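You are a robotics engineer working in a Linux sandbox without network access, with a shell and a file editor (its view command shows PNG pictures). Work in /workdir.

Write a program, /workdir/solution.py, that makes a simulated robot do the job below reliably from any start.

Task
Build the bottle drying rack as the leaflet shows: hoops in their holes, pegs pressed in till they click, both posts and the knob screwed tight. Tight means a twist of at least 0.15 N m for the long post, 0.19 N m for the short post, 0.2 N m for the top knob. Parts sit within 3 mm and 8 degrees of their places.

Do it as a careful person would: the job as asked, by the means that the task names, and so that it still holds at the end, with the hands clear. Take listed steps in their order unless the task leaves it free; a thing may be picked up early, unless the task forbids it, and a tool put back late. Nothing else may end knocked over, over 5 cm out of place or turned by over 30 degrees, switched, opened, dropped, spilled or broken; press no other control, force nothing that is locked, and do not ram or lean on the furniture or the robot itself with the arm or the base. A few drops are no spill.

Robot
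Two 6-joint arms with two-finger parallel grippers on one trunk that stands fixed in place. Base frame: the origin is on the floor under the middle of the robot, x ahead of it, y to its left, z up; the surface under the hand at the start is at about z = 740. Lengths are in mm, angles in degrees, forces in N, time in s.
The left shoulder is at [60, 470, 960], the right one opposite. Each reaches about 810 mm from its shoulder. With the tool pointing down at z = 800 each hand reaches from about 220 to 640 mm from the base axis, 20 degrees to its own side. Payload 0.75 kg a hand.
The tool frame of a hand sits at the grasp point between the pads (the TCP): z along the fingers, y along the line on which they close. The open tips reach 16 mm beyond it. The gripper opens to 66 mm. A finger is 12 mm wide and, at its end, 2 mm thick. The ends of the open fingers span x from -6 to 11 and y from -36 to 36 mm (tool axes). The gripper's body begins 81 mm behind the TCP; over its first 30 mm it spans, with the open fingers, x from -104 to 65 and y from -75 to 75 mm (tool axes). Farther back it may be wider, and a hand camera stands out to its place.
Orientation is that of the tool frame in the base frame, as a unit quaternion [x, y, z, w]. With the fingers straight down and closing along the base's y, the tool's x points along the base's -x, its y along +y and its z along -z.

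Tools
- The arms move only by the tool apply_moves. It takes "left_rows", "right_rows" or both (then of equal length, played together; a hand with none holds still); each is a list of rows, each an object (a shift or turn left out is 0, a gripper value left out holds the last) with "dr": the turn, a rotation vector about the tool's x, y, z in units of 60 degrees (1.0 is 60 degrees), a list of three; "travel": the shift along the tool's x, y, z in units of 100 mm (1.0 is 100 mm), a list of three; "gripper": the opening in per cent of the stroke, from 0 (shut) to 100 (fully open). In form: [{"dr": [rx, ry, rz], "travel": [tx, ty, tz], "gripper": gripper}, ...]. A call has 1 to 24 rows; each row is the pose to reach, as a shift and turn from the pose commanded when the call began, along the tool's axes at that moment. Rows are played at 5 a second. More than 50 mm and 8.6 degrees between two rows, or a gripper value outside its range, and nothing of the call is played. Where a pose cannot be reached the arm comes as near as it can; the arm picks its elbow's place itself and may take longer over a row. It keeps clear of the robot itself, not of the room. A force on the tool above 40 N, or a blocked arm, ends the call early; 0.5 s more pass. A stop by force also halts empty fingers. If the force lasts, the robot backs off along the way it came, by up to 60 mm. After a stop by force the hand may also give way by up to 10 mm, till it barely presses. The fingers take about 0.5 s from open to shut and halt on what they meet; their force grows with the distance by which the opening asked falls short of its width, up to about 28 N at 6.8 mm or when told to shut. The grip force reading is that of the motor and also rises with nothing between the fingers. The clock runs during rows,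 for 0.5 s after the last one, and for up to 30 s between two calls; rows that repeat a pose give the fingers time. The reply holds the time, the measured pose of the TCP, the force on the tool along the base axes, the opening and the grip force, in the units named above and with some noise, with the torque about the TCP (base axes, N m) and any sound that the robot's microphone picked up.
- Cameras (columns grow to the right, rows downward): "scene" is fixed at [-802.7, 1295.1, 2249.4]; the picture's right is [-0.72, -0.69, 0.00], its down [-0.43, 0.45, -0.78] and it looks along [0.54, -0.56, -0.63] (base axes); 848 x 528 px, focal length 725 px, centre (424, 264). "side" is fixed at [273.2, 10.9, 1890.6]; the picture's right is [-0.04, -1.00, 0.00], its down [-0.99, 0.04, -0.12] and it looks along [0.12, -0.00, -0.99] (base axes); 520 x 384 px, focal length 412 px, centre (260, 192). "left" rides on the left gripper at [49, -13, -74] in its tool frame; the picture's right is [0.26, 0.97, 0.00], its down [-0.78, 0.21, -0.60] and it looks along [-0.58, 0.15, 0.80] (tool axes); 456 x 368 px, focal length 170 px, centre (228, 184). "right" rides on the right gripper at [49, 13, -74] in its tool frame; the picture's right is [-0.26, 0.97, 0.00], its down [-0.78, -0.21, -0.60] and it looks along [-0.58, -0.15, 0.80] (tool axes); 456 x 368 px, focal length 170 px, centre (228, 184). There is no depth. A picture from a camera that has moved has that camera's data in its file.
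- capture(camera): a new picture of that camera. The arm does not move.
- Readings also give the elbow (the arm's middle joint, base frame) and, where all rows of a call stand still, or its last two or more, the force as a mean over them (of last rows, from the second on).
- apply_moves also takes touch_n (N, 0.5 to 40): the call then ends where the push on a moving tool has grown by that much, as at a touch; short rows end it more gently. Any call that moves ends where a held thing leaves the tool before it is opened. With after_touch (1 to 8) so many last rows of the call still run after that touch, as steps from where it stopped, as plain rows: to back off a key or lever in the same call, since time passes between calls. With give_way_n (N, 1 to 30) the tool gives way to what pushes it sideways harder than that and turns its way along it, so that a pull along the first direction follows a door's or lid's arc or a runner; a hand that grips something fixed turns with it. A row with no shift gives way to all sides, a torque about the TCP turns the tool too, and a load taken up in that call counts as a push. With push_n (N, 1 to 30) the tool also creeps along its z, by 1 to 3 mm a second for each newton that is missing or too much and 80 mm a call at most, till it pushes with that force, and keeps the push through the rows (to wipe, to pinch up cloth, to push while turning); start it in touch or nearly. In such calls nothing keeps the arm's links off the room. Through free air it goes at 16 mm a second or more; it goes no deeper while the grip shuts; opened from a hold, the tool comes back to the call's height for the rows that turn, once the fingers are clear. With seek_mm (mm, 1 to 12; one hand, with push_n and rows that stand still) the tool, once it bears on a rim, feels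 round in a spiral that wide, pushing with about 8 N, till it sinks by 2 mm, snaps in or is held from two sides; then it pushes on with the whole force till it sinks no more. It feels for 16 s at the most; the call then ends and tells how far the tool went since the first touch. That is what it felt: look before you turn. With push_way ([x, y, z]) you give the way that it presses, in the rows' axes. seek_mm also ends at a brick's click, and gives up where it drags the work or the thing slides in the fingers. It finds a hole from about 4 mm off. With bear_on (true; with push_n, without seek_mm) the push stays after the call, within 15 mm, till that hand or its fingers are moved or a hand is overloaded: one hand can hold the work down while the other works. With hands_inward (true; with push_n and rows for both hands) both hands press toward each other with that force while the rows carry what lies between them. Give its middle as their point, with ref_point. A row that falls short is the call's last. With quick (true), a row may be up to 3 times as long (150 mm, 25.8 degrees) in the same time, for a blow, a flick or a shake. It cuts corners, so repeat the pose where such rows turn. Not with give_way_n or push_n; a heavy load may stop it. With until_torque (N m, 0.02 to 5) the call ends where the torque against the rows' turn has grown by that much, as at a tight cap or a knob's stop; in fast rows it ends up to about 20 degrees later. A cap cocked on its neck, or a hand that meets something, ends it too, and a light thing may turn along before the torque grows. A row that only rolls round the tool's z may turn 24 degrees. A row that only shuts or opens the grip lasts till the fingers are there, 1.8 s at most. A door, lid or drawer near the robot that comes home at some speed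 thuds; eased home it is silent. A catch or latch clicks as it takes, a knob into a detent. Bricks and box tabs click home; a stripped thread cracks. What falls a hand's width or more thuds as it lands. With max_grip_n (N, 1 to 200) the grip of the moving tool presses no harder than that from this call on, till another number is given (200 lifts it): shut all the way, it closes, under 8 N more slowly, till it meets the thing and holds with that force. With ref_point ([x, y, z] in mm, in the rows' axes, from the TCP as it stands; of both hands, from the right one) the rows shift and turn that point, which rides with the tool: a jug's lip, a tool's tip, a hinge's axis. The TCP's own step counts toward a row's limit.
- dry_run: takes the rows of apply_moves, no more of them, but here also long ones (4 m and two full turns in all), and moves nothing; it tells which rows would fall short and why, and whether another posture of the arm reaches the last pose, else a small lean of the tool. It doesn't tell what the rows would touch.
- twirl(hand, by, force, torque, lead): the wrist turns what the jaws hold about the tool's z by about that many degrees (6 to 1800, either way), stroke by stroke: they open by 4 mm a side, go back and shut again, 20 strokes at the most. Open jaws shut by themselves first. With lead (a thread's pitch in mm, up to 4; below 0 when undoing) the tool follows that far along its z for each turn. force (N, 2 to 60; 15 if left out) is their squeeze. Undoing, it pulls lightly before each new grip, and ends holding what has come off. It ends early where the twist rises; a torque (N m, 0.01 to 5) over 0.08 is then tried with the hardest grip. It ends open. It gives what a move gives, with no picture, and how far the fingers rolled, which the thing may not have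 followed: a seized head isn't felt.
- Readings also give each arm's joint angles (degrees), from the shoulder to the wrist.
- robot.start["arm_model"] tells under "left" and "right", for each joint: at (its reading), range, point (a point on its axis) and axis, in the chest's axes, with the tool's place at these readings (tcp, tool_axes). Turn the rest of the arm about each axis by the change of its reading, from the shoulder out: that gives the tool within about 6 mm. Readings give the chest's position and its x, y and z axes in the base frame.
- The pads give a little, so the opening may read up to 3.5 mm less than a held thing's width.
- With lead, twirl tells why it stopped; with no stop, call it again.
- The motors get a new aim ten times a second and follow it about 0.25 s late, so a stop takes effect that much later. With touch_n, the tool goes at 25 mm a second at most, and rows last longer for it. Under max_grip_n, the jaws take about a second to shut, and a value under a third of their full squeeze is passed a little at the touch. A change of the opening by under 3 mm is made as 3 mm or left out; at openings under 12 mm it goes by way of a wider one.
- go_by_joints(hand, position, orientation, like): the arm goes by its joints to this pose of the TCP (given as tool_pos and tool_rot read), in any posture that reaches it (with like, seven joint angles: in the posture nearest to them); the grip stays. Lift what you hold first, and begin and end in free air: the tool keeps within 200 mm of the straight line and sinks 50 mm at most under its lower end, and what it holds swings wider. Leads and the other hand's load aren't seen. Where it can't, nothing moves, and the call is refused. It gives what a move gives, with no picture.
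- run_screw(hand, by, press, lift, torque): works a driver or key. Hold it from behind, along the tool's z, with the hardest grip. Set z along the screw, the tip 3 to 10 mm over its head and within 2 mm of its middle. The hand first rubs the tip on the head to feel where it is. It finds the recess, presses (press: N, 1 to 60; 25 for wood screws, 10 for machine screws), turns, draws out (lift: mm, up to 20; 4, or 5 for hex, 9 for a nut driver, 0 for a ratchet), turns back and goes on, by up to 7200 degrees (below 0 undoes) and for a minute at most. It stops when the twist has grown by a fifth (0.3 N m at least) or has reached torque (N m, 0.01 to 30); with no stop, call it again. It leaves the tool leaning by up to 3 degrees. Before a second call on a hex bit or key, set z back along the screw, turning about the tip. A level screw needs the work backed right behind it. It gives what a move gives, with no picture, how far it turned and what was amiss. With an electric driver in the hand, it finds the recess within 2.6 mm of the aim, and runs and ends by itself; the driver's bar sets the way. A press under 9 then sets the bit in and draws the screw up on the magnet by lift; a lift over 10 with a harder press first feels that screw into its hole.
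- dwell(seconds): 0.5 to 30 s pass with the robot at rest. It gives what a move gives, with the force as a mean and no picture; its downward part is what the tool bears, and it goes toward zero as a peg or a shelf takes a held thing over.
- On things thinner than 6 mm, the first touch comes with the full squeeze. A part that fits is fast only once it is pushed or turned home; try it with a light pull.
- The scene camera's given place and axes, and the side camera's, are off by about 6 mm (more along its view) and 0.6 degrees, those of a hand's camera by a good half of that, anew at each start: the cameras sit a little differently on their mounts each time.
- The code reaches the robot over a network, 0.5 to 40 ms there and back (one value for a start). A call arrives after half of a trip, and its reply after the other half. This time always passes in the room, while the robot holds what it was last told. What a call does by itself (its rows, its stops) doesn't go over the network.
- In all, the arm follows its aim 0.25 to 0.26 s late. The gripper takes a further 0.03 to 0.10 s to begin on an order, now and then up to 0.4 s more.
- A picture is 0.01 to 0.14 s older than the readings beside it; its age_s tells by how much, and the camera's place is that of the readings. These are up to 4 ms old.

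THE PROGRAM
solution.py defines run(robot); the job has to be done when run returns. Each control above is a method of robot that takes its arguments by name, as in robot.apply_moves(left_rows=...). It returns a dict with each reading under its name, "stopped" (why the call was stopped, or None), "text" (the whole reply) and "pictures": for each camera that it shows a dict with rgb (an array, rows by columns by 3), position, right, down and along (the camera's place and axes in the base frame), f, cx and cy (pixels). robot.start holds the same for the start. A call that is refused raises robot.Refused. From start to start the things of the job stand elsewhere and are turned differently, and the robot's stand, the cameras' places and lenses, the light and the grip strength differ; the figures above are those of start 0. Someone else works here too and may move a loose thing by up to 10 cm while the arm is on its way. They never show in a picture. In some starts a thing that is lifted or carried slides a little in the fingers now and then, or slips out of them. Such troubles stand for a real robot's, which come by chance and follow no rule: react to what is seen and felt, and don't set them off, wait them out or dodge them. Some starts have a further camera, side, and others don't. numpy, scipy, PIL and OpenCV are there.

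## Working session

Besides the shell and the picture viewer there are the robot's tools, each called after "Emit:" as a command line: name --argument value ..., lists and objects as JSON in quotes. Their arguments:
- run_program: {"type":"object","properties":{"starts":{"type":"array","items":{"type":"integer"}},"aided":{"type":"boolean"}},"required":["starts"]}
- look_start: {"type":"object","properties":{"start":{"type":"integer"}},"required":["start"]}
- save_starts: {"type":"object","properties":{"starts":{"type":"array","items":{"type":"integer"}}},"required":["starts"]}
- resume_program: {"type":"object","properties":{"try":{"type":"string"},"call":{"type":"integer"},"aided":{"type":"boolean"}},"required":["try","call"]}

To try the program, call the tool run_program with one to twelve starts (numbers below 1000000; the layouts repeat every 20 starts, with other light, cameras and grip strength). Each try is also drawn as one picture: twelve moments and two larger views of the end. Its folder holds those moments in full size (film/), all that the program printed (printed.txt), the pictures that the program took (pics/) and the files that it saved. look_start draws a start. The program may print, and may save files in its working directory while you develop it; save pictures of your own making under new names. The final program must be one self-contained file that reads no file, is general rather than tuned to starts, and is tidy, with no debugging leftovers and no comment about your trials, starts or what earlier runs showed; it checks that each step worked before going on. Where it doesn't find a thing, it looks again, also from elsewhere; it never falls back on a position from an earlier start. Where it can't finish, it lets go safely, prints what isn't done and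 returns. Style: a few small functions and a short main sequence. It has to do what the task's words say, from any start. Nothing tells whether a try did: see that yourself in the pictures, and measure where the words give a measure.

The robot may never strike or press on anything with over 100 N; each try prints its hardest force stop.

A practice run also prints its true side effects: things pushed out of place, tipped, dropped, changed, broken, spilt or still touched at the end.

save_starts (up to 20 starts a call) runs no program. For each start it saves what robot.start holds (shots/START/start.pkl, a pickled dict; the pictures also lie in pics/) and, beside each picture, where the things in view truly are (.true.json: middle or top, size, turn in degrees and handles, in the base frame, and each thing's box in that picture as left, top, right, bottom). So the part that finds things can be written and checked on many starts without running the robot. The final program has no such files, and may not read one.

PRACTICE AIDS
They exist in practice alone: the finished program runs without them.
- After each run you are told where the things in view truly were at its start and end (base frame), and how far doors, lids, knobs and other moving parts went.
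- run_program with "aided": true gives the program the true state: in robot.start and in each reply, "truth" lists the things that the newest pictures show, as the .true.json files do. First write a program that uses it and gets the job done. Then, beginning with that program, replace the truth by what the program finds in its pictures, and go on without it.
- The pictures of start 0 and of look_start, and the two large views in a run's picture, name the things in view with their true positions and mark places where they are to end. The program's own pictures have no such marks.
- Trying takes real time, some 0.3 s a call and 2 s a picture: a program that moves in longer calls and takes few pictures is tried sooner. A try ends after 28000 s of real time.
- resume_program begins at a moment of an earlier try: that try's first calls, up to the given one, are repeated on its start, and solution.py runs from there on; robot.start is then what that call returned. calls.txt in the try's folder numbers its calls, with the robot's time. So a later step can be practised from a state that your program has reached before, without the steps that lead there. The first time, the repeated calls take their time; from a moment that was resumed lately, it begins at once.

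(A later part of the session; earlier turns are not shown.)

```bash
cd /workdir && cat dev/hooks.py dev/rp.py dev/st.py dev/ed.py dev/build.py dev/off.py; ls runs | tail -30
```

```text
import pickle, time, traceback, sys
np.set_printoptions(precision=1,suppress=True,linewidth=200)
_LOGF=[None]; _R=[None]; _DEPTH=[0]
def log(*a):
    if _LOGF[0] is None: _LOGF[0]=open('log.txt','w')
    r=_R[0]
    print('%4d %5.0f'%(len(r.calls)-1,r.t) if r else '',' '*_DEPTH[0],*a,file=_LOGF[0],flush=True)
class Rec:
    """records calls"""
    def __init__(s,robot):
        s._r=robot; s.start=robot.start; s.Refused=robot.Refused; s.calls=[('start',{},robot.start)]; s.truth=robot.start.get('truth'); s.t=0; s.known={}; _R[0]=s
    def __getattr__(s,n):
        def f(**k):
            r=getattr(s._r,n)(**k); s.calls.append((n,k,r)); s.t=r.get('t',s.t)
            if r.get('truth'): s.truth=r['truth']
            h=[l for l in r.get('text','').split('\n') if 'heard' in l]
            if h or r.get('stopped'): log('!!',h,r.get('stopped'))
            return r
        return f
    def save(s): pickle.dump(s.calls,open('log.pkl','wb'))
def xyw(pose): return np.r_[pose[:3,3],bearing(pose[:,0]),lean(pose)]
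def _spy(name,before=None,after=None,cls=None):
    f=getattr(cls,name) if cls else globals()[name]
    def g(*a,**k):
        t0=time.process_time()
        if before: m=before(*a,**k); m is None or log(name,m)
        _DEPTH[0]+=1
        try: r=f(*a,**k)
        except Trouble as e:
            _DEPTH[0]-=1
            if not hasattr(e,'told'): e.told=1; log('TROUBLE in',name,e)
            raise
        _DEPTH[0]-=1
        if after:
            m=after(r,*a,**k); dt=time.process_time()-t0
            m is None or log(name,'->',m,'cpu%.0f'%dt if dt>4 else '')
        return r
    g.__name__=name
    if cls: setattr(cls,name,g)
    else: globals()[name]=g
def _tr(name): return [(t['centre'],t['yaw'],t['tilt']) for t in (_R[0].truth or []) if name.split()[-1] in t['name'] and name.split()[0] in t['name']]
def _near(bench,part):
    c=[t for t in _tr(part.name)]
    return min(c,key=lambda t:norm(np.subtract(t[0][:2],part.place[:2]))) if c and part.pose is not None else c
def _st(a): return 'F %s T %.2f open %.1f'%(a.force,a.twist,a.opening)
_fit=fit; _last={}
def fit(pictures,scene,loose,*a,**k):
    b={t:t.pose for t in loose}; r=_fit(pictures,scene,loose,*a,**k)
    _last['fit']=' '.join('%s %.2f/%d d%s'%(t.name,*r[t],np.r_[t.pose[:3,3]-b[t][:3,3],norm(to_six(inv(b[t])@t.pose)[3:])]) for t in loose)
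    return r
_glance=glance
def glance(*a,**k):
    try: return _glance(*a,**k)
    finally: log('glance',_last.get('fit'))
_seat={}
def _err(a):
    if not a.held or 'seat' not in _seat: return ''
    return 'foot %s'%((a.pose@inv(a.grasp))[:3,3]-(_seat['bench'].base.pose@_seat['seat'])[:3,3])
def _pk(bench,arm,seat,*a): _seat.update(bench=bench,seat=seat); return arm.held.name
def snap(B):
    T=[B.base,B.leaflet,B.mat,B.insert,*B.parts]
    return dict(poses=[t.pose for t in T],seats=[p.seat for p in B.parts],area=B.area,arms={a.name:(a.offsets,a.mount,a.cast,B.parts.index(a.held) if a.held else None,a.grasp) for a in (B.left,B.right)})
_S={}; _B=[None]
_spy('__init__',lambda b,r:_B.__setitem__(0,b),None,Bench)
_spy('look',lambda a:_S.__setitem__(len(_R[0].calls),snap(_B[0])),None,Arm)
_spy('locate_parts',None,lambda r,b,P:'%s base %s'%([(p.name,round(getattr(p,'quality',0),2),None if p.pose is None else xyw(p.pose).round()) for p in b.loose() if getattr(p,'quality',0)<.62 or lean(p.pose)>45],xyw(b.base.pose)))
_spy('best_pulls',None,lambda r,b,n:(n,xyw(b.base.pose),overreach(b,flat(b.base.place),flat(b.base.pose[:,0])),len(r)))
_spy('drag',lambda b,a,g,m:(a.name,carry(g,(3,0,12)),np.round(m),'tilt %.0f'%(180-lean(g))),lambda r,b,a,g,m:(xyw(b.base.pose),_last['fit'],_tr('rack base')))
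_spy('pick',lambda b,a,p,g:(p.name,xyw(p.pose),'tilt %.0f'%(180-lean(g))),lambda r,b,a,p,g:_st(a))
_spy('pecks',_pk)
_spy('fasten',lambda b,a,s:_err(a)+_st(a))
_spy('attach',lambda b,p,s:(p.name,xyw(s),_last['fit'],_tr(p.name) if 'crown' in p.name else '',_tr('rack base') if 'crown' in p.name else ''),None,Bench)
_spy('push',lambda a,g:_err(a),lambda r,a,g:_err(a)+_st(a),Arm)
_spy('press',None,lambda r,a,g,f:'%g '%f+_err(a)+_st(a),Arm)
_spy('check_grip',None,lambda r,b,a,p:(_last['fit'],'truth',_near(b,a.held)))
_spy('put_down',lambda b,a,p:xyw(p),lambda r,b,a,p:'done')
_spy('roll',None,lambda r,a,ang,*x,**k:'%.0f %s q6 %.0f '%(ang,r,a.joints[5])+_err(a)+_st(a) if k else None,Arm)
_spy('travel'); _spy('plan',None,lambda r,*a:'none' if r is None else None)
_spy('recover',lambda b,n:n,lambda r,b,n:'ok')
_spy('tighten',lambda b,p:p.name,lambda r,b,p:(_tr(p.name),_tr('yellow crown'),_tr('blue crown'),_tr('rack base')))
for _n in ('set_hoop','press_peg','set_crown','start_thread','survey','count_parts'): _spy(_n)
_run=run
def run(robot):
    robot=Rec(robot)
    try: _run(robot); log('END')
    except Exception: log(traceback.format_exc()); print('CRASH')
    finally: robot.save(); pickle.dump(_S,open('snaps.pkl','wb'))
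"""replays a run with its own code and keeps the state at each capture; state(run, call) gives it in today's lib"""
from off import *
import os,types
def path(run): return glob.glob(f'/workdir/runs/{run}')[0]
_C={}
def calls(run):
    if run not in _C: _C.clear(); _C[run]=pickle.load(open(path(run)+'/log.pkl','rb'))
    return _C[run]
def snap(B):
    T=[B.base,B.leaflet,B.mat,B.insert,*B.parts]
    return dict(poses=[t.pose for t in T],seats=[p.seat for p in B.parts],area=B.area,arms={a.name:(a.offsets,a.mount,a.cast,B.parts.index(a.held) if a.held else None,a.grasp) for a in (B.left,B.right)})
def snaps(run):
    f=path(run)+'/snaps.pkl'
    if not os.path.exists(f):
        C=calls(run); M=types.ModuleType('m'); os.chdir('/tmp'); exec(open(path(run)+'/solution.py').read(),M.__dict__); S={}; box=[]
        init=M.Bench.__init__
        def keep(s,r): init(s,r); box.append(s)
        M.Bench.__init__=keep; M.Rec.save=lambda s:None
        class R:
            start=C[0][2]; Refused=KeyError; i=0
            def __getattr__(s,n):
                def g(**k):
                    s.i+=1; assert C[s.i][0]==n
                    if n=='capture': S[s.i]=snap(box[0])
                    return C[s.i][2]
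                return g
        M.run(R()); pickle.dump(S,open(f,'wb'))
    return pickle.load(open(f,'rb'))
def state(run,i):
    C=calls(run); s=snaps(run)[i]
    class R: start=C[0][2]
    B=Bench(R); B.area=s['area']
    for t,p in zip([B.base,B.leaflet,B.mat,B.insert,*B.parts],s['poses']): t.pose=p
    for p,seat in zip(B.parts,s['seats']):
        if seat is not None: B.attach(p,seat)
    for a in B.arms:
        a.offsets,a.mount,a.cast,h,a.grasp=s['arms'][a.name]; a.held=None if h is None else B.parts[h]; a.width=a.held and a.held.width(a.grasp); a.read(next(c[2] for c in C[i::-1] if a.name+'_tool_pos' in c[2]))
    a=B.left if C[i][1]['camera']=='left' else B.right
    p=Picture(C[i][2]['pictures'][a.name],a); p.n=i; p.truth=C[i][2].get('truth')
    return B,a,p
import sys,re,glob
for f in sorted(glob.glob(f'/workdir/runs/{sys.argv[1]}_*/log.txt'),key=lambda f:int(re.findall(r'start(\d+)',f)[0])):
    out=[]; n=0; name=''; fo=''; last=''; strokes=0
    for l in open(f):
        w=l.split()
        if len(w)<3: continue
        if w[2]=='pecks': name=w[3][0]+(w[4][0] if len(w)>4 and w[3] in('long','short','top') else ''); n=0; fo=''
        if w[2]=='check_grip' : pass
        if w[2]=='push' and len(w)>3 and w[3]!='->' and name and float(re.findall(r'[-\d.]+',l.split('foot')[1])[2] if 'foot' in l else 0)>(10.5 if name not in 'yb' else 23.5): n+=1
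        if w[2]=='!!' and 'snap' in l: fo='?'
        elif w[2]=='!!' and 'torque' not in l and 'twist' not in l: out.append('{%s %s}'%(w[0],' '.join(w[3:])[:70]))
        elif w[2]=='press' and fo=='?': fo='@'+w[4]
        if w[2]=='attach': out.append(f'{name}{n if n!=1 else ""}{fo}'); name=''
        if w[2]=='tighten' and w[3]!='->': strokes=0
        if w[2]=='roll' and w[4]=='20': strokes+=1; tw=w[5][0]+w[w.index('T')+1]
        if w[2]=='tighten' and w[3]=='->': out.append(f'({strokes}{tw})')
        if w[2]=='drag' and w[3]!='->': out.append('D')
        if w[2]=='put_down' and w[3]!='->': out.append('P')
        if w[2]=='TROUBLE': out.append('[%s %s]'%(w[0],' '.join(w[4:])[:60]))
        if w[2] in('END','Traceback'): out.append(w[2])
        if w[0].isdigit(): last=' '.join(w[:2])
    print(re.findall(r'start(\d+)',f)[0].rjust(3),' '.join(out).replace('D D','DD').replace('D D','DD'),'|',last)
def sub(f,a,b,n=1):
    f='/workdir/'+f; s=open(f).read(); assert s.count(a)>=1,(f,a); open(f,'w').write(s.replace(a,b) if n==0 else s.replace(a,b,n))
def cut(f,a,b,new):
    f='/workdir/'+f; s=open(f).read(); i=s.index(a); j=s.index(b,i+1) if b else len(s); open(f,'w').write(s[:i]+new+s[j:])
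G,SH,V,SE,A,CA,W,H,SU,B,ST,M=['src/%s.py'%n for n in '10_geometry 20_shapes 30_vision 35_search 40_arm 45_calibration 50_world 60_handling 62_survey 65_base 70_steps 80_main'.split()]
"""build.py [test.py]: joins src/ into solution.py; with a test file, adds the dev hooks and that file."""
import sys,glob
code=''.join(open(f).read() for f in sorted(glob.glob('/workdir/src/*.py')))
open('/workdir/dev/lib.py','w').write(code)
if len(sys.argv)>1:
    code+='\n'+open('/workdir/dev/hooks.py').read()+'\n'+open(sys.argv[1]).read()
open('/workdir/solution.py','w').write(code)
"""offline helpers"""
import sys,pickle,time,glob; sys.path.insert(0,'/workdir/dev')
from lib import *
import lib
np.set_printoptions(precision=1,suppress=True,linewidth=200)
def load(run):
    C=pickle.load(open(glob.glob(f'/workdir/runs/{run}*/log.pkl')[0] if not run.endswith('.pkl') else run,'rb'))
    class R: start=C[0][2]
    global B; B=lib.B=Bench(R); A={'left':B.left,'right':B.right}; P=[]; truth={}
    for i,(n,k,r) in enumerate(C):
        if 'left_tool_pos' in r:
            for a in A.values(): a.read(r)
        if n=='capture' and k['camera'] in A:
            a=A[k['camera']]; p=Picture(r['pictures'][a.name],a); p.n=i; p.truth=r.get('truth'); P.append(p)
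    return C,A,P
def draw(p,scene,k=2,edges=False):
    im=cv2.resize(p.rgb.astype(np.uint8),None,fx=k,fy=k,interpolation=cv2.INTER_CUBIC)
    for (t,c),(pts,pl,nr) in outline(p,scene,set(scene)).items():
        miss,clear=find_edges(p,c,pl,nr,2)
        for q,m,cl in zip(pl,miss,clear):
            cv2.circle(im,tuple(np.round(((q+.5)*k-.5)*16).astype(int)),10,(255,0,255) if cl and abs(m)<1 else (255,0,0),-1,cv2.LINE_AA,4)
    cs,_=cv2.findContours(cv2.resize(p.blind.astype(np.uint8),None,fx=k,fy=k,interpolation=cv2.INTER_NEAREST),cv2.RETR_LIST,cv2.CHAIN_APPROX_NONE)
    cv2.drawContours(im,cs,-1,(0,255,255),1)
    cv2.putText(im,str(getattr(p,'n','')),(3,14),0,.5,(255,255,0),1)
    return im
def show(ims,cols=3,name='a'):
    h=max(i.shape[0] for i in ims); w=max(i.shape[1] for i in ims)
    M=np.zeros((h*((len(ims)+cols-1)//cols),w*min(cols,len(ims)),3),np.uint8)
    for i,im in enumerate(ims):
        if im.ndim==2: im=np.repeat((np.clip(im,0,1)*255).astype(np.uint8)[...,None],3,2)
        M[(i//cols)*h:(i//cols)*h+im.shape[0],(i%cols)*w:(i%cols)*w+im.shape[1]]=im
    cv2.imwrite(f'/workdir/view/{name}.png',M[...,::-1])
def xyw(pose): return np.r_[pose[:3,3],bearing(pose[:,0]),lean(pose)]
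def calibrated(run):
    C,A,P=load(run); base=B.base; views=[]
    for p in P:
        if sum(v.arm is p.arm for v in views)<6 and sight_base(p,base) is not None: views.append(p)
    B.fingers={a:sight_fingers(a,[p for p in views if p.arm is a]) for a in A.values()}
    solve_offsets(views,B.fingers,[base])
    for p in P: p.place()
    return C,A,P,base
def truths(C,name): return [t for t in C[0][2]['truth'] if t['name']==name]
def crop(p,pt,r=40,k=3,im=None):
    u=p.project(np.array(pt,float)); im=p.rgb if im is None else im
    return cv2.resize(cv2.getRectSubPix(im.astype(np.float32),(2*r,2*r),(float(u[0]),float(u[1]))),None,fx=k,fy=k,interpolation=cv2.INTER_CUBIC).clip(0,255).astype(np.uint8)
def visible(p,pt):
    s=carry(inv(p.pose),pt); u=p.pixels(s)
    return s[2]>30 and (abs(u-p.centre)<p.centre-8).all() and not p.blind[int(u[1]),int(u[0])]
013_start13
013_start14
013_start15
013_start16
013_start17
013_start18
013_start19
013_start9
014_start19
014_start6
015_start0
015_start11
015_start15
015_start16
015_start17
015_start2
015_start3
015_start4
015_start8
015_start9
016_start100
016_start101
016_start103
016_start104
016_start106
016_start108
016_start109
016_start114
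016_start116
016_start117
```

```bash
cd /workdir && grep -n "" runs/016_start108/log.txt | sed -n '/pecks long post/,$p' | cut -c1-230 | head -150
```

```text
239: 433   695   pecks long post
240: 435   698   glance rack base 0.83/367 d[-0.9  0.7  0.1  0.3]
241: 435   698   check_grip -> ('long post 0.71/102 d[ 0.   0.5 -0.8  0.3]', 'truth', ([433.0, -188.0, 849.0], -64.0, 1)) 
242: 437   700   glance rack base 0.81/372 d[-0.   0.3 -0.3  0.1]
243: 437   700   check_grip -> ('long post 0.74/103 d[ 0.   0.1 -0.2  0.3]', 'truth', ([434.0, -189.0, 839.0], -65.0, 0)) 
244: 438   702   push foot [-0.5 -1.  15.5]
245: 439   703   push -> foot [-0.7 -1.1  9.1]F [-1.3 -1.5  0. ] T 0.02 open 24.6 
246: 440   704   press -> 4 foot [-0.9 -1.1  4.5]F [2.4 0.4 3.7] T -0.04 open 24.6 
247: 442   710   roll -> 300 False q6 149 foot [-2.3 -3.7  2.7]F [2.6 0.3 1. ] T 0.05 open 24.6 
248: 442   710   fasten foot [-2.3 -3.7  2.7]F [2.6 0.3 1. ] T 0.05 open 24.6
249: 442   710    attach ('long post', array([105.,  40.,  18., 120.,   0.]), 'long post 0.74/103 d[ 0.   0.1 -0.2  0.3]', '', '')
250: 445   714  tighten long post
251: 448   721   glance rack base 0.78/496 d[-1.2 -1.4 -0.3  0.4]
252: 452   730   roll -> 280 False q6 128 F [-0.2 -0.5  0.8] T 0.01 open 24.8 
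253: 453   732   roll -> 20 False q6 147 F [ 2.3 -0.3  3.2] T 0.08 open 24.8 
254: 459   740   glance rack base 0.83/506 d[-0.1 -0.1  0.1  0.2]
255: 464   750   roll -> 280 False q6 128 F [-1.4  0.5 -0.4] T 0.02 open 24.4 
256: 465   752   roll -> 20 False q6 148 F [-0.5 -0.3 -0.1] T 0.06 open 24.4 
257: 471   760   glance rack base 0.84/510 d[ 1.  -0.1 -0.3  0.3]
258: 476   770    !! [] stopped in row 11 (right hand): the torque grew by the amount asked; the commanded pose is now the measured one
259: 476   770   roll -> 280 True q6 49 F [-2.7 -0.5  3.6] T -0.26 open 23.9 
260: 477   772    !! [] stopped in row 5 (right hand): the torque grew by the amount asked; the commanded pose is now the measured one
261: 477   772   roll -> 20 True q6 61 F [-1.6  1.   1.7] T -0.31 open 23.9 
262: 481   777  tighten -> ([([436.0, -189.0, 817.0], -64.0, 0)], [([435.0, -425.0, 761.0], -90.0, 0)], [([455.0, -535.0, 761.0], -90.0, 0)], [([390.0, -87.0, 755.0], -87.0, 0)]) 
263: 481   777   pick ('yellow crown', array([ 427.7, -427.5,  745.8,   -0.5,    0.1]), 'tilt 0')
264: 483   782    glance yellow crown 0.90/230 d[ 0.1 -0.4 -0.1  0.1]
265: 485   784    glance yellow crown 0.88/489 d[-0.1  0.2  0.   0.1]
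266: 488   789   pick -> F [ 0.  -0.1 -2.4] T 0.03 open 30.9 
267: 488   789   pecks yellow crown
268: 490   793   glance rack base 0.85/475 d[ 2.  -0.3  0.2  0.6]
269: 490   793   check_grip -> ('yellow crown 0.86/222 d[-0.6 -0.1 -0.9  0.5]', 'truth', ([431.0, -187.0, 912.0], -87.0, 0)) 
270: 492   795   glance rack base 0.86/428 d[-0.2 -0.  -0.   0.1]
271: 492   795   check_grip -> ('yellow crown 0.84/224 d[-0.1  0.1  0.1  0.4]', 'truth', ([436.0, -188.0, 899.0], -87.0, 1)) 
272: 494   798   push foot [-0.7 -0.6 25.6]
273: 495   799   push -> foot [-0.   0.2 21.9]F [ 0.  -0.5  3.5] T 0.05 open 30.9 
274: 496   800   press -> 4 foot [-1.   0.1 16.9]F [-3.9 -1.8 -0.1] T 0.05 open 30.9 
275: 496   800   push foot [-1.   0.1 16.9]
276: 497   802   push -> foot [-0.6  0.7 -0.2]F [ 0.3 -0.7  6.9] T -0.01 open 30.9 
277: 501   807   glance rack base 0.82/435 d[-0.2 -0.   0.2  0.1]
278: 501   807   attach ('yellow crown', array([105. ,  40. , 113. ,  90.2,   0.5]), 'yellow crown 0.91/231 d[-0.3  0.5 -0.4  0.6]', [([437.0, -189.0, 868.0], -87.0, 0)], [([390.0, -87.0, 755.0], -87.0, 0)])
279: 501   807   plan -> none 
280: 501   807   plan -> none 
281: 501   807   pick ('short post', array([ 669.2, -397.7,  752.8, -167.3,   90. ]), 'tilt 120')
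282: 504   816    glance short post 0.94/121 d[-2.1  1.2  0.2  0.4]
283: 506   818    glance short post 0.92/256 d[ 0.2 -0.2 -0.2  0.3]
284: 507   820    push 
285: 508   821    push -> F [0.2 1.1 3.5] T 0.06 open 42.0 
286: 510   824   pick -> F [ 7.   0.1 -3.3] T 0.02 open 24.4 
287: 510   824   put_down [ 562.  -410.6  758.  -173.3   90. ]
288: 513   833    check_grip -> ('short post 0.82/114 d[ 0.2  1.9 -0.8  2.3]', 'truth', ([531.0, -411.0, 787.0], 105.0, 90)) 
289: 514   835    push foot [ 129.1 -220.2  -90. ]
290: 515   836    push -> foot [ 130.5 -220.1  -95.4]F [-7.5 -1.   7. ] T 0.00 open 24.4 
291: 518   841   put_down -> done 
292: 518   841   plan -> none 
293: 518   841   pick ('short post', array([ 562.3, -412. ,  757.4,  -83.7,   89.9]), 'tilt 64')
294: 521   850    glance short post 0.85/130 d[0.2 0.1 0.8 0.8]
295: 523   852    glance short post 0.83/267 d[-0.2 -0.   0.1  0. ]
296: 524   854    push 
297: 525   854    push -> F [-5.9  0.4  7.7] T 0.05 open 40.9 
298: 527   858   pick -> F [ 2.4  0.1 -2.6] T -0.02 open 24.6 
299: 527   858   put_down [ 534.  -413.9  745.   -90.     0. ]
300: 531   871    check_grip -> ('short post 0.99/134 d[ 0.7 -0.6 -2.2  1.2]', 'truth', ([542.0, -409.0, 809.0], 52.0, 1)) 
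301: 532   873    push foot [ 103.1 -221.7 -102.1]
302: 533   874    push -> foot [ 103.9 -223.  -107.5]F [-3.8 -1.2  6.4] T -0.03 open 24.6 
303: 536   878   put_down -> done 
304: 536   878   pick ('short post', array([ 536.1, -414.7,  745.3,   -0.3,    0.7]), 'tilt 0')
305: 539   886    glance short post 0.84/91 d[0.2 0.5 0.3 1. ]
306: 541   888    glance short post 0.81/197 d[-0.1 -0.  -0.1  2. ]
307: 544   893   pick -> F [ 0.2  0.9 -2.1] T -0.03 open 24.4 
308: 544   893   pecks short post
309: 546   898   glance rack base 0.86/627 d[ 0.2  0.4 -0.1  0.2]
310: 546   898   check_grip -> ('short post 0.75/93 d[-0.1 -0.3 -0.2  0.4]', 'truth', ([435.0, -187.0, 934.0], 85.0, 1)) 
311: 548   900   glance rack base 0.88/599 d[ 0.  -0.3 -0.1  0.1]
312: 548   900   check_grip -> ('short post 0.73/94 d[-3.1 -2.2 -0.9  0.9]', 'truth', ([438.0, -188.0, 923.0], 85.0, 1)) 
313: 550   903   push foot [-0.2  0.4 12.5]
314: 551   904   push -> foot [-0.7 -0.9  6.6]F [0.1 1.2 0.2] T -0.06 open 24.4 
315: 552   905   press -> 4 foot [-0.5 -0.8  5.2]F [-3.8 -3.9  2.7] T 0.01 open 24.4 
316: 554   911   roll -> 300 False q6 150 foot [-0.5  0.2  4.5]F [-0.5 -2.6  5.1] T 0.08 open 24.4 
317: 554   911   fasten foot [-0.5  0.2  4.5]F [-0.5 -2.6  5.1] T 0.08 open 24.4
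318: 554   911    attach ('short post', array([105.,  40., 127., 120.,   0.]), 'short post 0.73/94 d[-3.1 -2.2 -0.9  0.9]', '', '')
319: 557   915  tighten short post
320: 560   922   glance rack base 0.69/703 d[ 0.3 -0.1  0.1  0.1]
321: 564   931   roll -> 280 False q6 127 F [-0.1  0.   2.7] T 0.05 open 24.8 
322: 565   933   roll -> 20 False q6 147 F [-0.7 -1.4  0. ] T 0.07 open 24.8 
323: 571   941   glance rack base 0.70/699 d[-0.  -0.3  0.   0.1]
324: 575   950   roll -> 280 False q6 127 F [-0.5  0.9  0. ] T 0.04 open 24.4 
325: 576   951   roll -> 20 False q6 147 F [-0.9 -0.7  1.1] T 0.05 open 24.4 
326: 582   959   glance rack base 0.72/705 d[-0.4  0.3 -0.   0.1]
327: 586   968   roll -> 280 False q6 128 F [1.  0.7 2.8] T 0.06 open 24.1 
328: 587   970   roll -> 20 False q6 148 F [-1.2  0.4  1.7] T 0.05 open 24.1 
329: 593   978   glance rack base 0.68/711 d[ 0.4  0.2 -0.2  0.1]
330: 597   986    !! [] stopped in row 4 (right hand): the torque grew by the amount asked; the commanded pose is now the measured one
331: 597   986   roll -> 280 True q6 -88 F [1.4 1.  4.3] T -0.31 open 24.6 
332: 598   987    !! [] stopped in row 4 (right hand): the torque grew by the amount asked; the commanded pose is now the measured one
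333: 598   987   roll -> 20 True q6 -79 F [0.8 1.4 1.4] T -0.36 open 24.6 
334: 602   993  tighten -> ([([436.0, -189.0, 906.0], 69.0, 0)], [([437.0, -189.0, 868.0], -88.0, 0)], [([457.0, -533.0, 761.0], -90.0, 0)], [([390.0, -87.0, 755.0], -87.0, 0)]) 
335: 602   993   pick ('blue crown', array([ 446.8, -538.1,  745.7,   -0.4,    0. ]), 'tilt 0')
336: 605  1000    glance blue crown 0.97/177 d[1.3 2.4 0.1 0.1]
337: 607  1001    glance blue crown 0.97/376 d[ 0.1  0.1 -0.4  0.2]
338: 610  1007   pick -> F [ 0.1  0.  -1.6] T 0.01 open 30.9 
339: 610  1007   pecks blue crown
340: 612  1012   glance rack base 0.87/566 d[ 0.3 -0.2  0.2  0.2]
341: 612  1012   check_grip -> ('blue crown 0.86/155 d[ 0.4  0.  -0.7  0.1]', 'truth', ([435.0, -186.0, 980.0], -87.0, 1)) 
342: 614  1014   glance rack base 0.82/554 d[-0.   0.1  0.2  0. ]
343: 614  1014   check_grip -> ('blue crown 0.82/154 d[-0.1  0.  -0.1  0.1]', 'truth', ([437.0, -189.0, 968.0], -86.0, 1)) 
344: 615  1015   push foot [-0.9 -0.1 26.4]
345: 616  1017   push -> foot [-0.2  0.  21.4]F [0.  0.6 4.7] T 0.01 open 30.9 
346: 617  1018   press -> 4 foot [-1.1 -1.2 19.1]F [1.7 2.4 1.1] T -0.03 open 30.9 
347: 617  1018   push foot [-1.1 -1.2 19.1]
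348: 618  1020   push -> foot [-0.3  0.  -0.9]F [0.1 1.3 8.9] T 0.01 open 30.9 
349: 622  1025   glance rack base 0.81/593 d[ 0.1 -0.2  0.1  0.1]
350: 622  1025   attach ('blue crown', array([105. ,  40. , 182. ,  89.8,   0.4]), 'blue crown 0.92/186 d[-0.6 -0.3 -0.8  0.5]', [([437.0, -189.0, 937.0], -87.0, 0)], [([390.0, -87.0, 755.0], -87.0, 0)])
351: 622  1025   pick ('top knob', array([ 436.7, -694. ,  740.5,  -29.4,    0.7]), 'tilt 0')
352: 625  1033    glance top knob 0.95/64 d[-0.6 -0.1  0.6  1.1]
353: 627  1035    glance top knob 0.94/135 d[0.2 0.1 0.2 0.9]
354: 630  1040   pick -> F [ 0.5  0.4 -1.5] T 0.00 open 30.7 
355: 630  1040   pecks top knob
356: 633  1048   glance rack base 0.84/635 d[-0.3 -0.1 -0.1  0.1]
357: 633  1048   check_grip -> ('top knob 0.91/53 d[ 0.8  0.  -0.1  0.5]', 'truth', ([438.0, -187.0, 979.0], -169.0, 1)) 
358: 635  1050   glance rack base 0.85/638 d[ 0.1  0.3 -0.1  0.1]
359: 635  1050   check_grip -> ('top knob 0.85/53 d[-0.1 -0.   0.   0.6]', 'truth', ([437.0, -189.0, 967.0], -169.0, 1)) 
360: 637  1053   push foot [-0.3  0.6 13.3]
361: 638  1054   push -> foot [ 0.5  0.2 10.7]F [3.1 2.4 2.5] T -0.07 open 30.7 
362: 639  1055   press -> 4 foot [-0.3  0.2 10.3]F [-2.8 -2.7  3.2] T 0.05 open 30.7 
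363: 642  1059   glance rack base 0.83/636 d[-0.4 -0.3  0.   0.2]
364: 642  1059   check_grip -> ('top knob 0.89/53 d[-0.3  0.2 -0.1  1.5]', 'truth', ([438.0, -189.0, 982.0], -169.0, 1)) 
365: 644  1061   glance rack base 0.85/638 d[ 0.1  0.2 -0.1  0.1]
366: 644  1061   check_grip -> ('top knob 0.94/53 d[-0.1  0.   0.   0.3]', 'truth', ([435.0, -189.0, 967.0], -169.0, 0)) 
367: 645  1062   push foot [ 0.4 -0.2 12.2]
368: 646  1064   push -> foot [ 0.4 -0.1 10. ]F [-0.3  0.9 10.1] T -0.01 open 30.7 
369: 647  1065   press -> 4 foot [ 0.3 -0.3 10. ]F [-3.5 -2.8  4. ] T 0.07 open 30.7 
370: 650  1068   glance rack base 0.82/628 d[-1.3 -0.8  0.   0.4]
371: 650  1068   check_grip -> ('top knob 0.96/54 d[ 0.1  0.2 -0.1  0.2]', 'truth', ([436.0, -190.0, 983.0], -169.0, 0)) 
372: 652  1070   glance rack base 0.84/630 d[ 0.3  0.1 -0.1  0.1]
373: 652  1070   check_grip -> ('top knob 0.94/53 d[-0.2 -0.  -0.   0.7]', 'truth', ([435.0, -190.0, 968.0], -170.0, 0)) 
374: 653  1072   push foot [ 1.   0.2 12.7]
375: 654  1073   push -> foot [ 0.9 -0.   9.9]F [-1.2 -0.6 10.6] T 0.04 open 30.7 
376: 655  1074   press -> 4 foot [ 0.9 -0.2  9.8]F [-1.8 -1.6  8.6] T -0.04 open 30.7 
377: 658  1078   glance rack base 0.80/627 d[ 0.3 -3.1  0.1  0.2]
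378: 658  1078   check_grip -> ('top knob 0.94/54 d[-0.1 -0.2 -0.1  0.4]', 'truth', ([434.0, -188.0, 982.0], -170.0, 1)) 
379: 660  1080   glance rack base 0.78/631 d[-0.2 -0.  -0.1  0.1]
380: 660  1080   check_grip -> ('top knob 0.96/53 d[-0.   0.1  0.1  0.1]', 'truth', ([434.0, -194.0, 968.0], -170.0, 1)) 
381: 661  1081   push foot [-0.7  0.  13.5]
382: 662  1082   push -> foot [-0.6  0.8 10.2]F [ 0.8 -0.2  6.1] T 0.04 open 30.7 
383: 663  1084   press -> 4 foot [-0.2  0.5 10.2]F [-3.6 -2.1  2.3] T -0.05 open 30.7 
384: 666  1087   glance rack base 0.80/624 d[-0.7 -0.7  0.   0.4]
385: 666  1087   check_grip -> ('top knob 0.92/53 d[-0.   0.1  0.1  0.3]', 'truth', ([435.0, -194.0, 982.0], -170.0, 0)) 
386: 668  1089   glance rack base 0.81/619 d[-0.  -0.1 -0.1  0.1]
387: 668  1089   check_grip -> ('top knob 0.94/53 d[-0.2 -0.   0.1  0.3]', 'truth', ([433.0, -195.0, 968.0], -171.0, 0)) 
388: 669  1090   push foot [-0.5  2.  13.8]
```

```bash
cd /workdir && grep -n "" runs/016_start100/log.txt | sed -n '/pecks top knob/,$p' | cut -c1-250 | head -120; cat runs/016_start100/printed.txt | head -30; ls runs/016_start100
```

```text
305: 598  1001   pecks top knob
306: 600  1006   glance rack base 0.83/555 d[-0.1 -0.3 -0.   0.2]
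307: 600  1006   check_grip -> ('top knob 0.88/48 d[-0.5 -0.3 -0.2  0.6]', 'truth', ([407.0, -94.0, 982.0], 152.0, 1)) 
308: 602  1007   glance rack base 0.86/572 d[-0.3  0.1  0.1  0.1]
309: 602  1007   check_grip -> ('top knob 0.88/48 d[-0.1 -0.2  0.2  0. ]', 'truth', ([408.0, -96.0, 966.0], 151.0, 1)) 
310: 603  1009   push foot [-0.6  0.3 12. ]
311: 604  1010   push -> foot [-0.1  0.6 12.1]F [-2.4 -0.8  8.6] T -0.07 open 30.8 
312: 605  1011   press -> 4 foot [-0.1  0.5 12.1]F [-4.6 -3.   5. ] T -0.08 open 30.8 
313: 608  1015   glance rack base 0.87/570 d[-1.4 -3.   0.1  0.1]
314: 608  1015   check_grip -> ('top knob 0.92/48 d[-0.2  0.   0.3  0.5]', 'truth', ([408.0, -97.0, 976.0], 152.0, 0)) 
315: 610  1016   glance rack base 0.85/572 d[0.2 0.1 0.  0.2]
316: 610  1016   check_grip -> ('top knob 0.94/48 d[-0.2 -0.1  0.3  0.4]', 'truth', ([407.0, -99.0, 971.0], 152.0, 0)) 
317: 613  1021   push foot [-0.9 -0.3 12.4]
318: 614  1022   push -> foot [-0.6 -0.3 12.3]F [ 0.7 -0.3 14. ] T 0.07 open 30.8 
319: 615  1023   press -> 4 foot [-0.4 -0.2 12.4]F [-3.8 -5.1  5.9] T -0.04 open 30.8 
320: 618  1027   glance rack base 0.84/550 d[-0.3 -0.7  0.   0.1]
321: 618  1027   check_grip -> ('top knob 0.90/48 d[ 0.5  0.6 -0.8  0.2]', 'truth', ([406.0, -97.0, 975.0], 152.0, 1)) 
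322: 620  1028   glance rack base 0.88/580 d[-0.1  0.4  0.1  0. ]
323: 620  1028   check_grip -> ('top knob 0.81/48 d[-0.  -0.1  0.   0.2]', 'truth', ([406.0, -99.0, 966.0], 152.0, 2)) 
324: 622  1031   push foot [ 1.  -0.6 12.4]
325: 623  1032   push -> foot [ 1.3  0.4 11.9]F [3.4 4.3 3.1] T -0.03 open 30.8 
326: 624  1034   press -> 4 foot [ 1.3  0.3 12.1]F [-4.6 -4.5  3.7] T -0.05 open 30.8 
327: 627  1037   glance rack base 0.83/552 d[ 0.8 -1.2 -0.1  0.2]
328: 627  1037   check_grip -> ('top knob 0.94/49 d[-0.7 -0.9  0.9  0.9]', 'truth', ([406.0, -99.0, 980.0], 152.0, 2)) 
329: 629  1039   glance rack base 0.84/589 d[-0.   0.3 -0.   0.1]
330: 629  1039   check_grip -> ('top knob 0.90/49 d[-0.  -0.1  0.2  0.3]', 'truth', ([408.0, -99.0, 965.0], 152.0, 1)) 
331: 630  1040   push foot [-0.9 -0.8 12.6]
332: 631  1042   push -> foot [-0.6 -0.6 12.7]F [ 0.6 -1.5 10. ] T -0.08 open 30.8 
333: 632  1043   press -> 4 foot [-0.6 -0.7 12.8]F [-3.3 -5.1  3.2] T 0.09 open 30.8 
334: 635  1046   glance rack base 0.84/567 d[-2.4 -0.4  0.1  0.7]
335: 635  1046   check_grip -> ('top knob 0.90/48 d[ 0.3  0.6 -0.4  1. ]', 'truth', ([406.0, -98.0, 977.0], 152.0, 0)) 
336: 637  1048   glance rack base 0.79/577 d[-0.4 -0.1  0.   0.1]
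337: 637  1048   check_grip -> ('top knob 0.94/48 d[-0.1 -0.1  0.2  0.2]', 'truth', ([405.0, -99.0, 969.0], 152.0, 0)) 
338: 642  1055   push foot [ 0.7 -0.1 11.9]
339: 643  1056   push -> foot [ 1.1  0.2 12. ]F [-2.2 -7.5  9.9] T -0.01 open 30.8 
340: 644  1057   press -> 4 foot [ 1.2  0.2 12.1]F [-4.6 -8.5  4.5] T 0.01 open 30.8 
341: 647  1061   glance rack base 0.82/549 d[ 1.5  0.3 -0.1  0.1]
342: 647  1061   check_grip -> ('top knob 0.94/48 d[ 0.1  0.  -0.2  0.3]', 'truth', ([402.0, -98.0, 980.0], 152.0, 0)) 
343: 649  1063   glance rack base 0.84/576 d[-0.3  0.1 -0.   0.1]
344: 649  1063   check_grip -> ('top knob 0.85/48 d[-0.  -0.1  0.1  0.3]', 'truth', ([404.0, -99.0, 967.0], 152.0, 1)) 
345: 650  1064   push foot [ 0.1 -1.3 13.1]
346: 651  1066   push -> foot [ 0.1 -0.7 12.1]F [2.9 3.8 5.1] T -0.09 open 30.8 
347: 652  1067   press -> 4 foot [ 0.1 -0.8 12.3]F [-1.9 -2.4  3.6] T 0.03 open 30.8 
348: 655  1070   glance rack base 0.82/556 d[-0.1 -1.2  0.   0.1]
349: 655  1070   check_grip -> ('top knob 0.94/48 d[-0.   0.3 -0.2  0.5]', 'truth', ([404.0, -99.0, 980.0], 152.0, 0)) 
350: 657  1072   glance rack base 0.82/581 d[-0.3 -0.3  0.   0. ]
351: 657  1072   check_grip -> ('top knob 0.90/48 d[ 0.1 -0.2 -0.1  0.2]', 'truth', ([405.0, -100.0, 966.0], 152.0, 1)) 
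352: 658  1074   push foot [ 1.4  1.8 12.7]
353: 659  1075   push -> foot [ 1.4  2.3 12. ]F [ 0.6  0.5 11.1] T 0.00 open 30.8 
354: 660  1076   press -> 4 foot [ 1.3  2.1 12.1]F [-3.5 -3.1  6.6] T -0.01 open 30.8 
355: 663  1079   glance rack base 0.79/537 d[0.7 0.9 0.  0.1]
356: 663  1079   check_grip -> ('top knob 0.92/48 d[ 0.4  0.7 -1.   1. ]', 'truth', ([404.0, -101.0, 978.0], 152.0, 1)) 
357: 665  1081   glance rack base 0.80/574 d[ 0.1 -0.5 -0.   0. ]
358: 665  1081   check_grip -> ('top knob 0.90/48 d[-0.  -0.2  0.   0.6]', 'truth', ([406.0, -99.0, 971.0], 152.0, 1)) 
359: 668  1085   push foot [-2.2 -2.9 12.6]
360: 669  1087   push -> foot [-2.1 -3.  10.8]F [ 1.9  1.9 10.4] T -0.03 open 30.8 
361: 670  1088   press -> 4 foot [-2.1 -2.9 11. ]F [-3.7 -4.5  3.7] T 0.03 open 30.8 
362: 673  1091   glance rack base 0.82/547 d[ 0.1 -0.8 -0.   0.2]
363: 673  1091   check_grip -> ('top knob 0.94/48 d[-0.1 -0.  -0.1  0.3]', 'truth', ([404.0, -101.0, 982.0], 152.0, 1)) 
364: 675  1093   glance rack base 0.82/579 d[0.  0.7 0.  0.2]
365: 675  1093   check_grip -> ('top knob 0.88/48 d[-0.  -0.1  0.2  0.2]', 'truth', ([404.0, -100.0, 967.0], 153.0, 2)) 
366: 676  1095   push foot [ 2.5 -1.9 12.6]
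367: 677  1096   push -> foot [ 2.5 -1.5 12. ]F [4.7 4.  2.7] T 0.07 open 30.8 
368: 678  1097   press -> 4 foot [ 2.5 -1.3 12.1]F [-3.9 -3.9  3.2] T -0.04 open 30.8 
369: 681  1100   glance rack base 0.82/549 d[-0.2  0.   0.   0.1]
370: 681  1100   check_grip -> ('top knob 0.96/48 d[-0.   0.2 -0.   0.3]', 'truth', ([406.0, -102.0, 981.0], 152.0, 1)) 
371: 683  1102   glance rack base 0.83/571 d[0.3 0.1 0.1 0.1]
372: 683  1102   check_grip -> ('top knob 0.85/48 d[ 0.  -0.1 -0.   0.3]', 'truth', ([405.0, -101.0, 967.0], 152.0, 1)) 
373: 684  1104   push foot [-1.5  2.7 12.1]
374: 685  1105   push -> foot [-1.6  2.7 12. ]F [4.3 4.3 5.2] T 0.00 open 30.8 
375: 686  1106   press -> 4 foot [-2.2  2.1 11.8]F [-3.8 -3.   4.1] T -0.02 open 30.8 
376: 687  1108  TROUBLE in start_thread the top knob does not go in
377: 687  1108  recover 1
378: 692  1120  recover -> ok 
379: 692  1120   pecks top knob
380: 694  1123   glance rack base 0.80/555 d[ 0.1 -0.5  0.1  0.2]
381: 694  1123   check_grip -> ('top knob 0.88/48 d[-0.1  0.   0.2  0.7]', 'truth', ([407.0, -102.0, 980.0], 152.0, 2)) 
382: 696  1125   glance rack base 0.83/564 d[-0.3  0.1  0.1  0.1]
383: 696  1125   check_grip -> ('top knob 0.90/48 d[ 0.  -0.  -0.1  0.4]', 'truth', ([407.0, -103.0, 965.0], 152.0, 1)) 
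384: 697  1127   push foot [-0.4  0.5 11.1]
385: 698  1128   push -> foot [-0.1  0.6 11.3]F [1.4 1.2 9. ] T 0.05 open 30.8 
386: 699  1129   press -> 4 foot [-0.1  0.5 11.3]F [-2.  -2.3  3.6] T -0.08 open 30.8 
387: 702  1132   glance rack base 0.80/560 d[-1.1 -3.  -0.   0.4]
388: 702  1132   check_grip -> ('top knob 0.88/48 d[-0.  -0.   0.2  0.4]', 'truth', ([404.0, -102.0, 979.0], 153.0, 0)) 
389: 704  1134   glance rack base 0.79/573 d[-0.7 -0.2 -0.   0.1]
390: 704  1134   check_grip -> ('top knob 0.84/49 d[-0.1 -0.2 -0.   0.8]', 'truth', ([402.0, -103.0, 966.0], 152.0, 1)) 
391: 705  1136   push foot [-1.   0.  13.9]
392: 706  1137   push -> foot [-0.3  0.2 11.3]F [-0.9  0.4 10. ] T -0.10 open 30.8 
393: 707  1138   press -> 4 foot [-0.4  0.2 11.3]F [-4.4 -4.4  1.7] T 0.00 open 30.8 
394: 710  1142   glance rack base 0.81/560 d[-1.  -1.7 -0.1  0.3]
395: 710  1142   check_grip -> ('top knob 0.96/49 d[-0.3 -0.2  0.3  0.3]', 'truth', ([402.0, -105.0, 981.0], 152.0, 0)) 
396: 712  1144   glance rack base 0.83/577 d[-0.1  0.   0.   0.1]
397: 712  1144   check_grip -> ('top knob 0.94/49 d[ 0.1 -0.1  0.2  0.6]', 'truth', ([401.0, -106.0, 969.0], 152.0, 1)) 
398: 717  1150   push foot [ 0.2  0.2 12.3]
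399: 718  1152   push -> foot [ 0.4  0.3 12.2]F [-2.8 -0.6 11.6] T -0.02 open 30.8 
400: 719  1153   press -> 4 foot [ 0.4  0.1 12.2]F [ 0.4  1.9 12.8] T -0.09 open 30.8 
401: 722  1156   glance rack base 0.79/548 d[-0.1 -1.3  0.1  0.4]
402: 722  1156   check_grip -> ('top knob 0.92/49 d[ 0.2  0.5 -0.4  0.5]', 'truth', ([402.0, -108.0, 976.0], 152.0, 0)) 
403: 724  1158   glance rack base 0.79/580 d[ 0.1 -0.5 -0.1  0.1]
404: 724  1158   check_grip -> ('top knob 0.86/49 d[ 0.  -0.1 -0.   0.4]', 'truth', ([403.0, -106.0, 969.0], 153.0, 1)) 
405: 725  1160   push foot [-0.9  0.3 12.3]
406: 726  1161   push -> foot [-1.1  0.3 11.2]F [5.7 4.6 3.4] T 0.05 open 30.8 
407: 727  1162   press -> 4 foot [-1.   0.3 11.3]F [-1.1 -1.3  3.2] T 0.03 open 30.8 
408: 730  1166   glance rack base 0.79/553 d[-1.1 -0.7 -0.1  0.1]
409: 730  1166   check_grip -> ('top knob 0.94/49 d[-0.2 -0.1  0.1  0.5]', 'truth', ([402.0, -109.0, 980.0], 153.0, 0)) 
410: 732  1167   glance rack base 0.80/590 d[ 0.1 -0.1 -0.1  0.2]
411: 732  1167   check_grip -> ('top knob 0.92/49 d[-0.1 -0.   0.3  0.4]', 'truth', ([401.0, -109.0, 967.0], 152.0, 1)) 
412: 733  1169   push foot [ 0.3  1.7 14.7]
413: 734  1170   push -> foot [ 0.7  2.7 12.3]F [-0.8 -0.8  8.8] T -0.05 open 30.8 
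414: 735  1172   press -> 4 foot [ 0.4  2.5 12.3]F [ 1.2  2.  10.3] T 0.01 open 30.8 
415: 738  1175   glance rack base 0.78/548 d[ 1.   0.5 -0.1  0.1]
416: 738  1175   check_grip -> ('top knob 0.94/49 d[ 0.  -0.  -0.1  0.1]', 'truth', ([401.0, -108.0, 979.0], 153.0, 0)) 
417: 740  1177   glance rack base 0.80/576 d[-0.3 -0.4 -0.   0.1]
418: 740  1177   check_grip -> ('top knob 0.90/49 d[ 0.1 -0.   0.1  0.1]', 'truth', ([402.0, -108.0, 966.0], 153.0, 0)) 
419: 741  1178   push foot [-0.4 -0.9 11.7]
420: 742  1179   push -> foot [-0.2 -0.8 11.7]F [ 0.4  1.3 10.1] T -0.02 open 30.8 
421: 743  1180   press -> 4 foot [-0.3 -0.8 11.8]F [-3.2 -3.1  3.5] T -0.04 open 30.8 
422: 746  1184   glance rack base 0.79/547 d[-0.1  0.2  0.   0.2]
423: 746  1184   check_grip -> ('top knob 0.92/49 d[-0.  -0.  -0.1  0.1]', 'truth', ([401.0, -107.0, 978.0], 153.0, 0)) 
424: 748  1186   glance rack base 0.80/563 d[ 0.4  0.  -0.1  0.1]
press_peg: the green peg is not where it was seen
press_peg: the green peg is not where it was seen
press_peg: no green peg is to be seen
press_peg: the green peg is not where it was seen
start_thread: the top knob does not go in
start_thread: the top knob does not go in
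start_thread: the top knob does not go in
start_thread: the top knob does not go in
tighten: the top knob does not get tight
tighten: the top knob does not get tight
tighten: the top knob does not get tight
tighten: the top knob does not get tight
tighten: the top knob does not get tight
tighten: the top knob does not get tight
Not done: tighten failed 6 times. Not in place: []
calls.txt
film
film.png
log.pkl
log.txt
pics
printed.txt
snaps.pkl
solution.py
```

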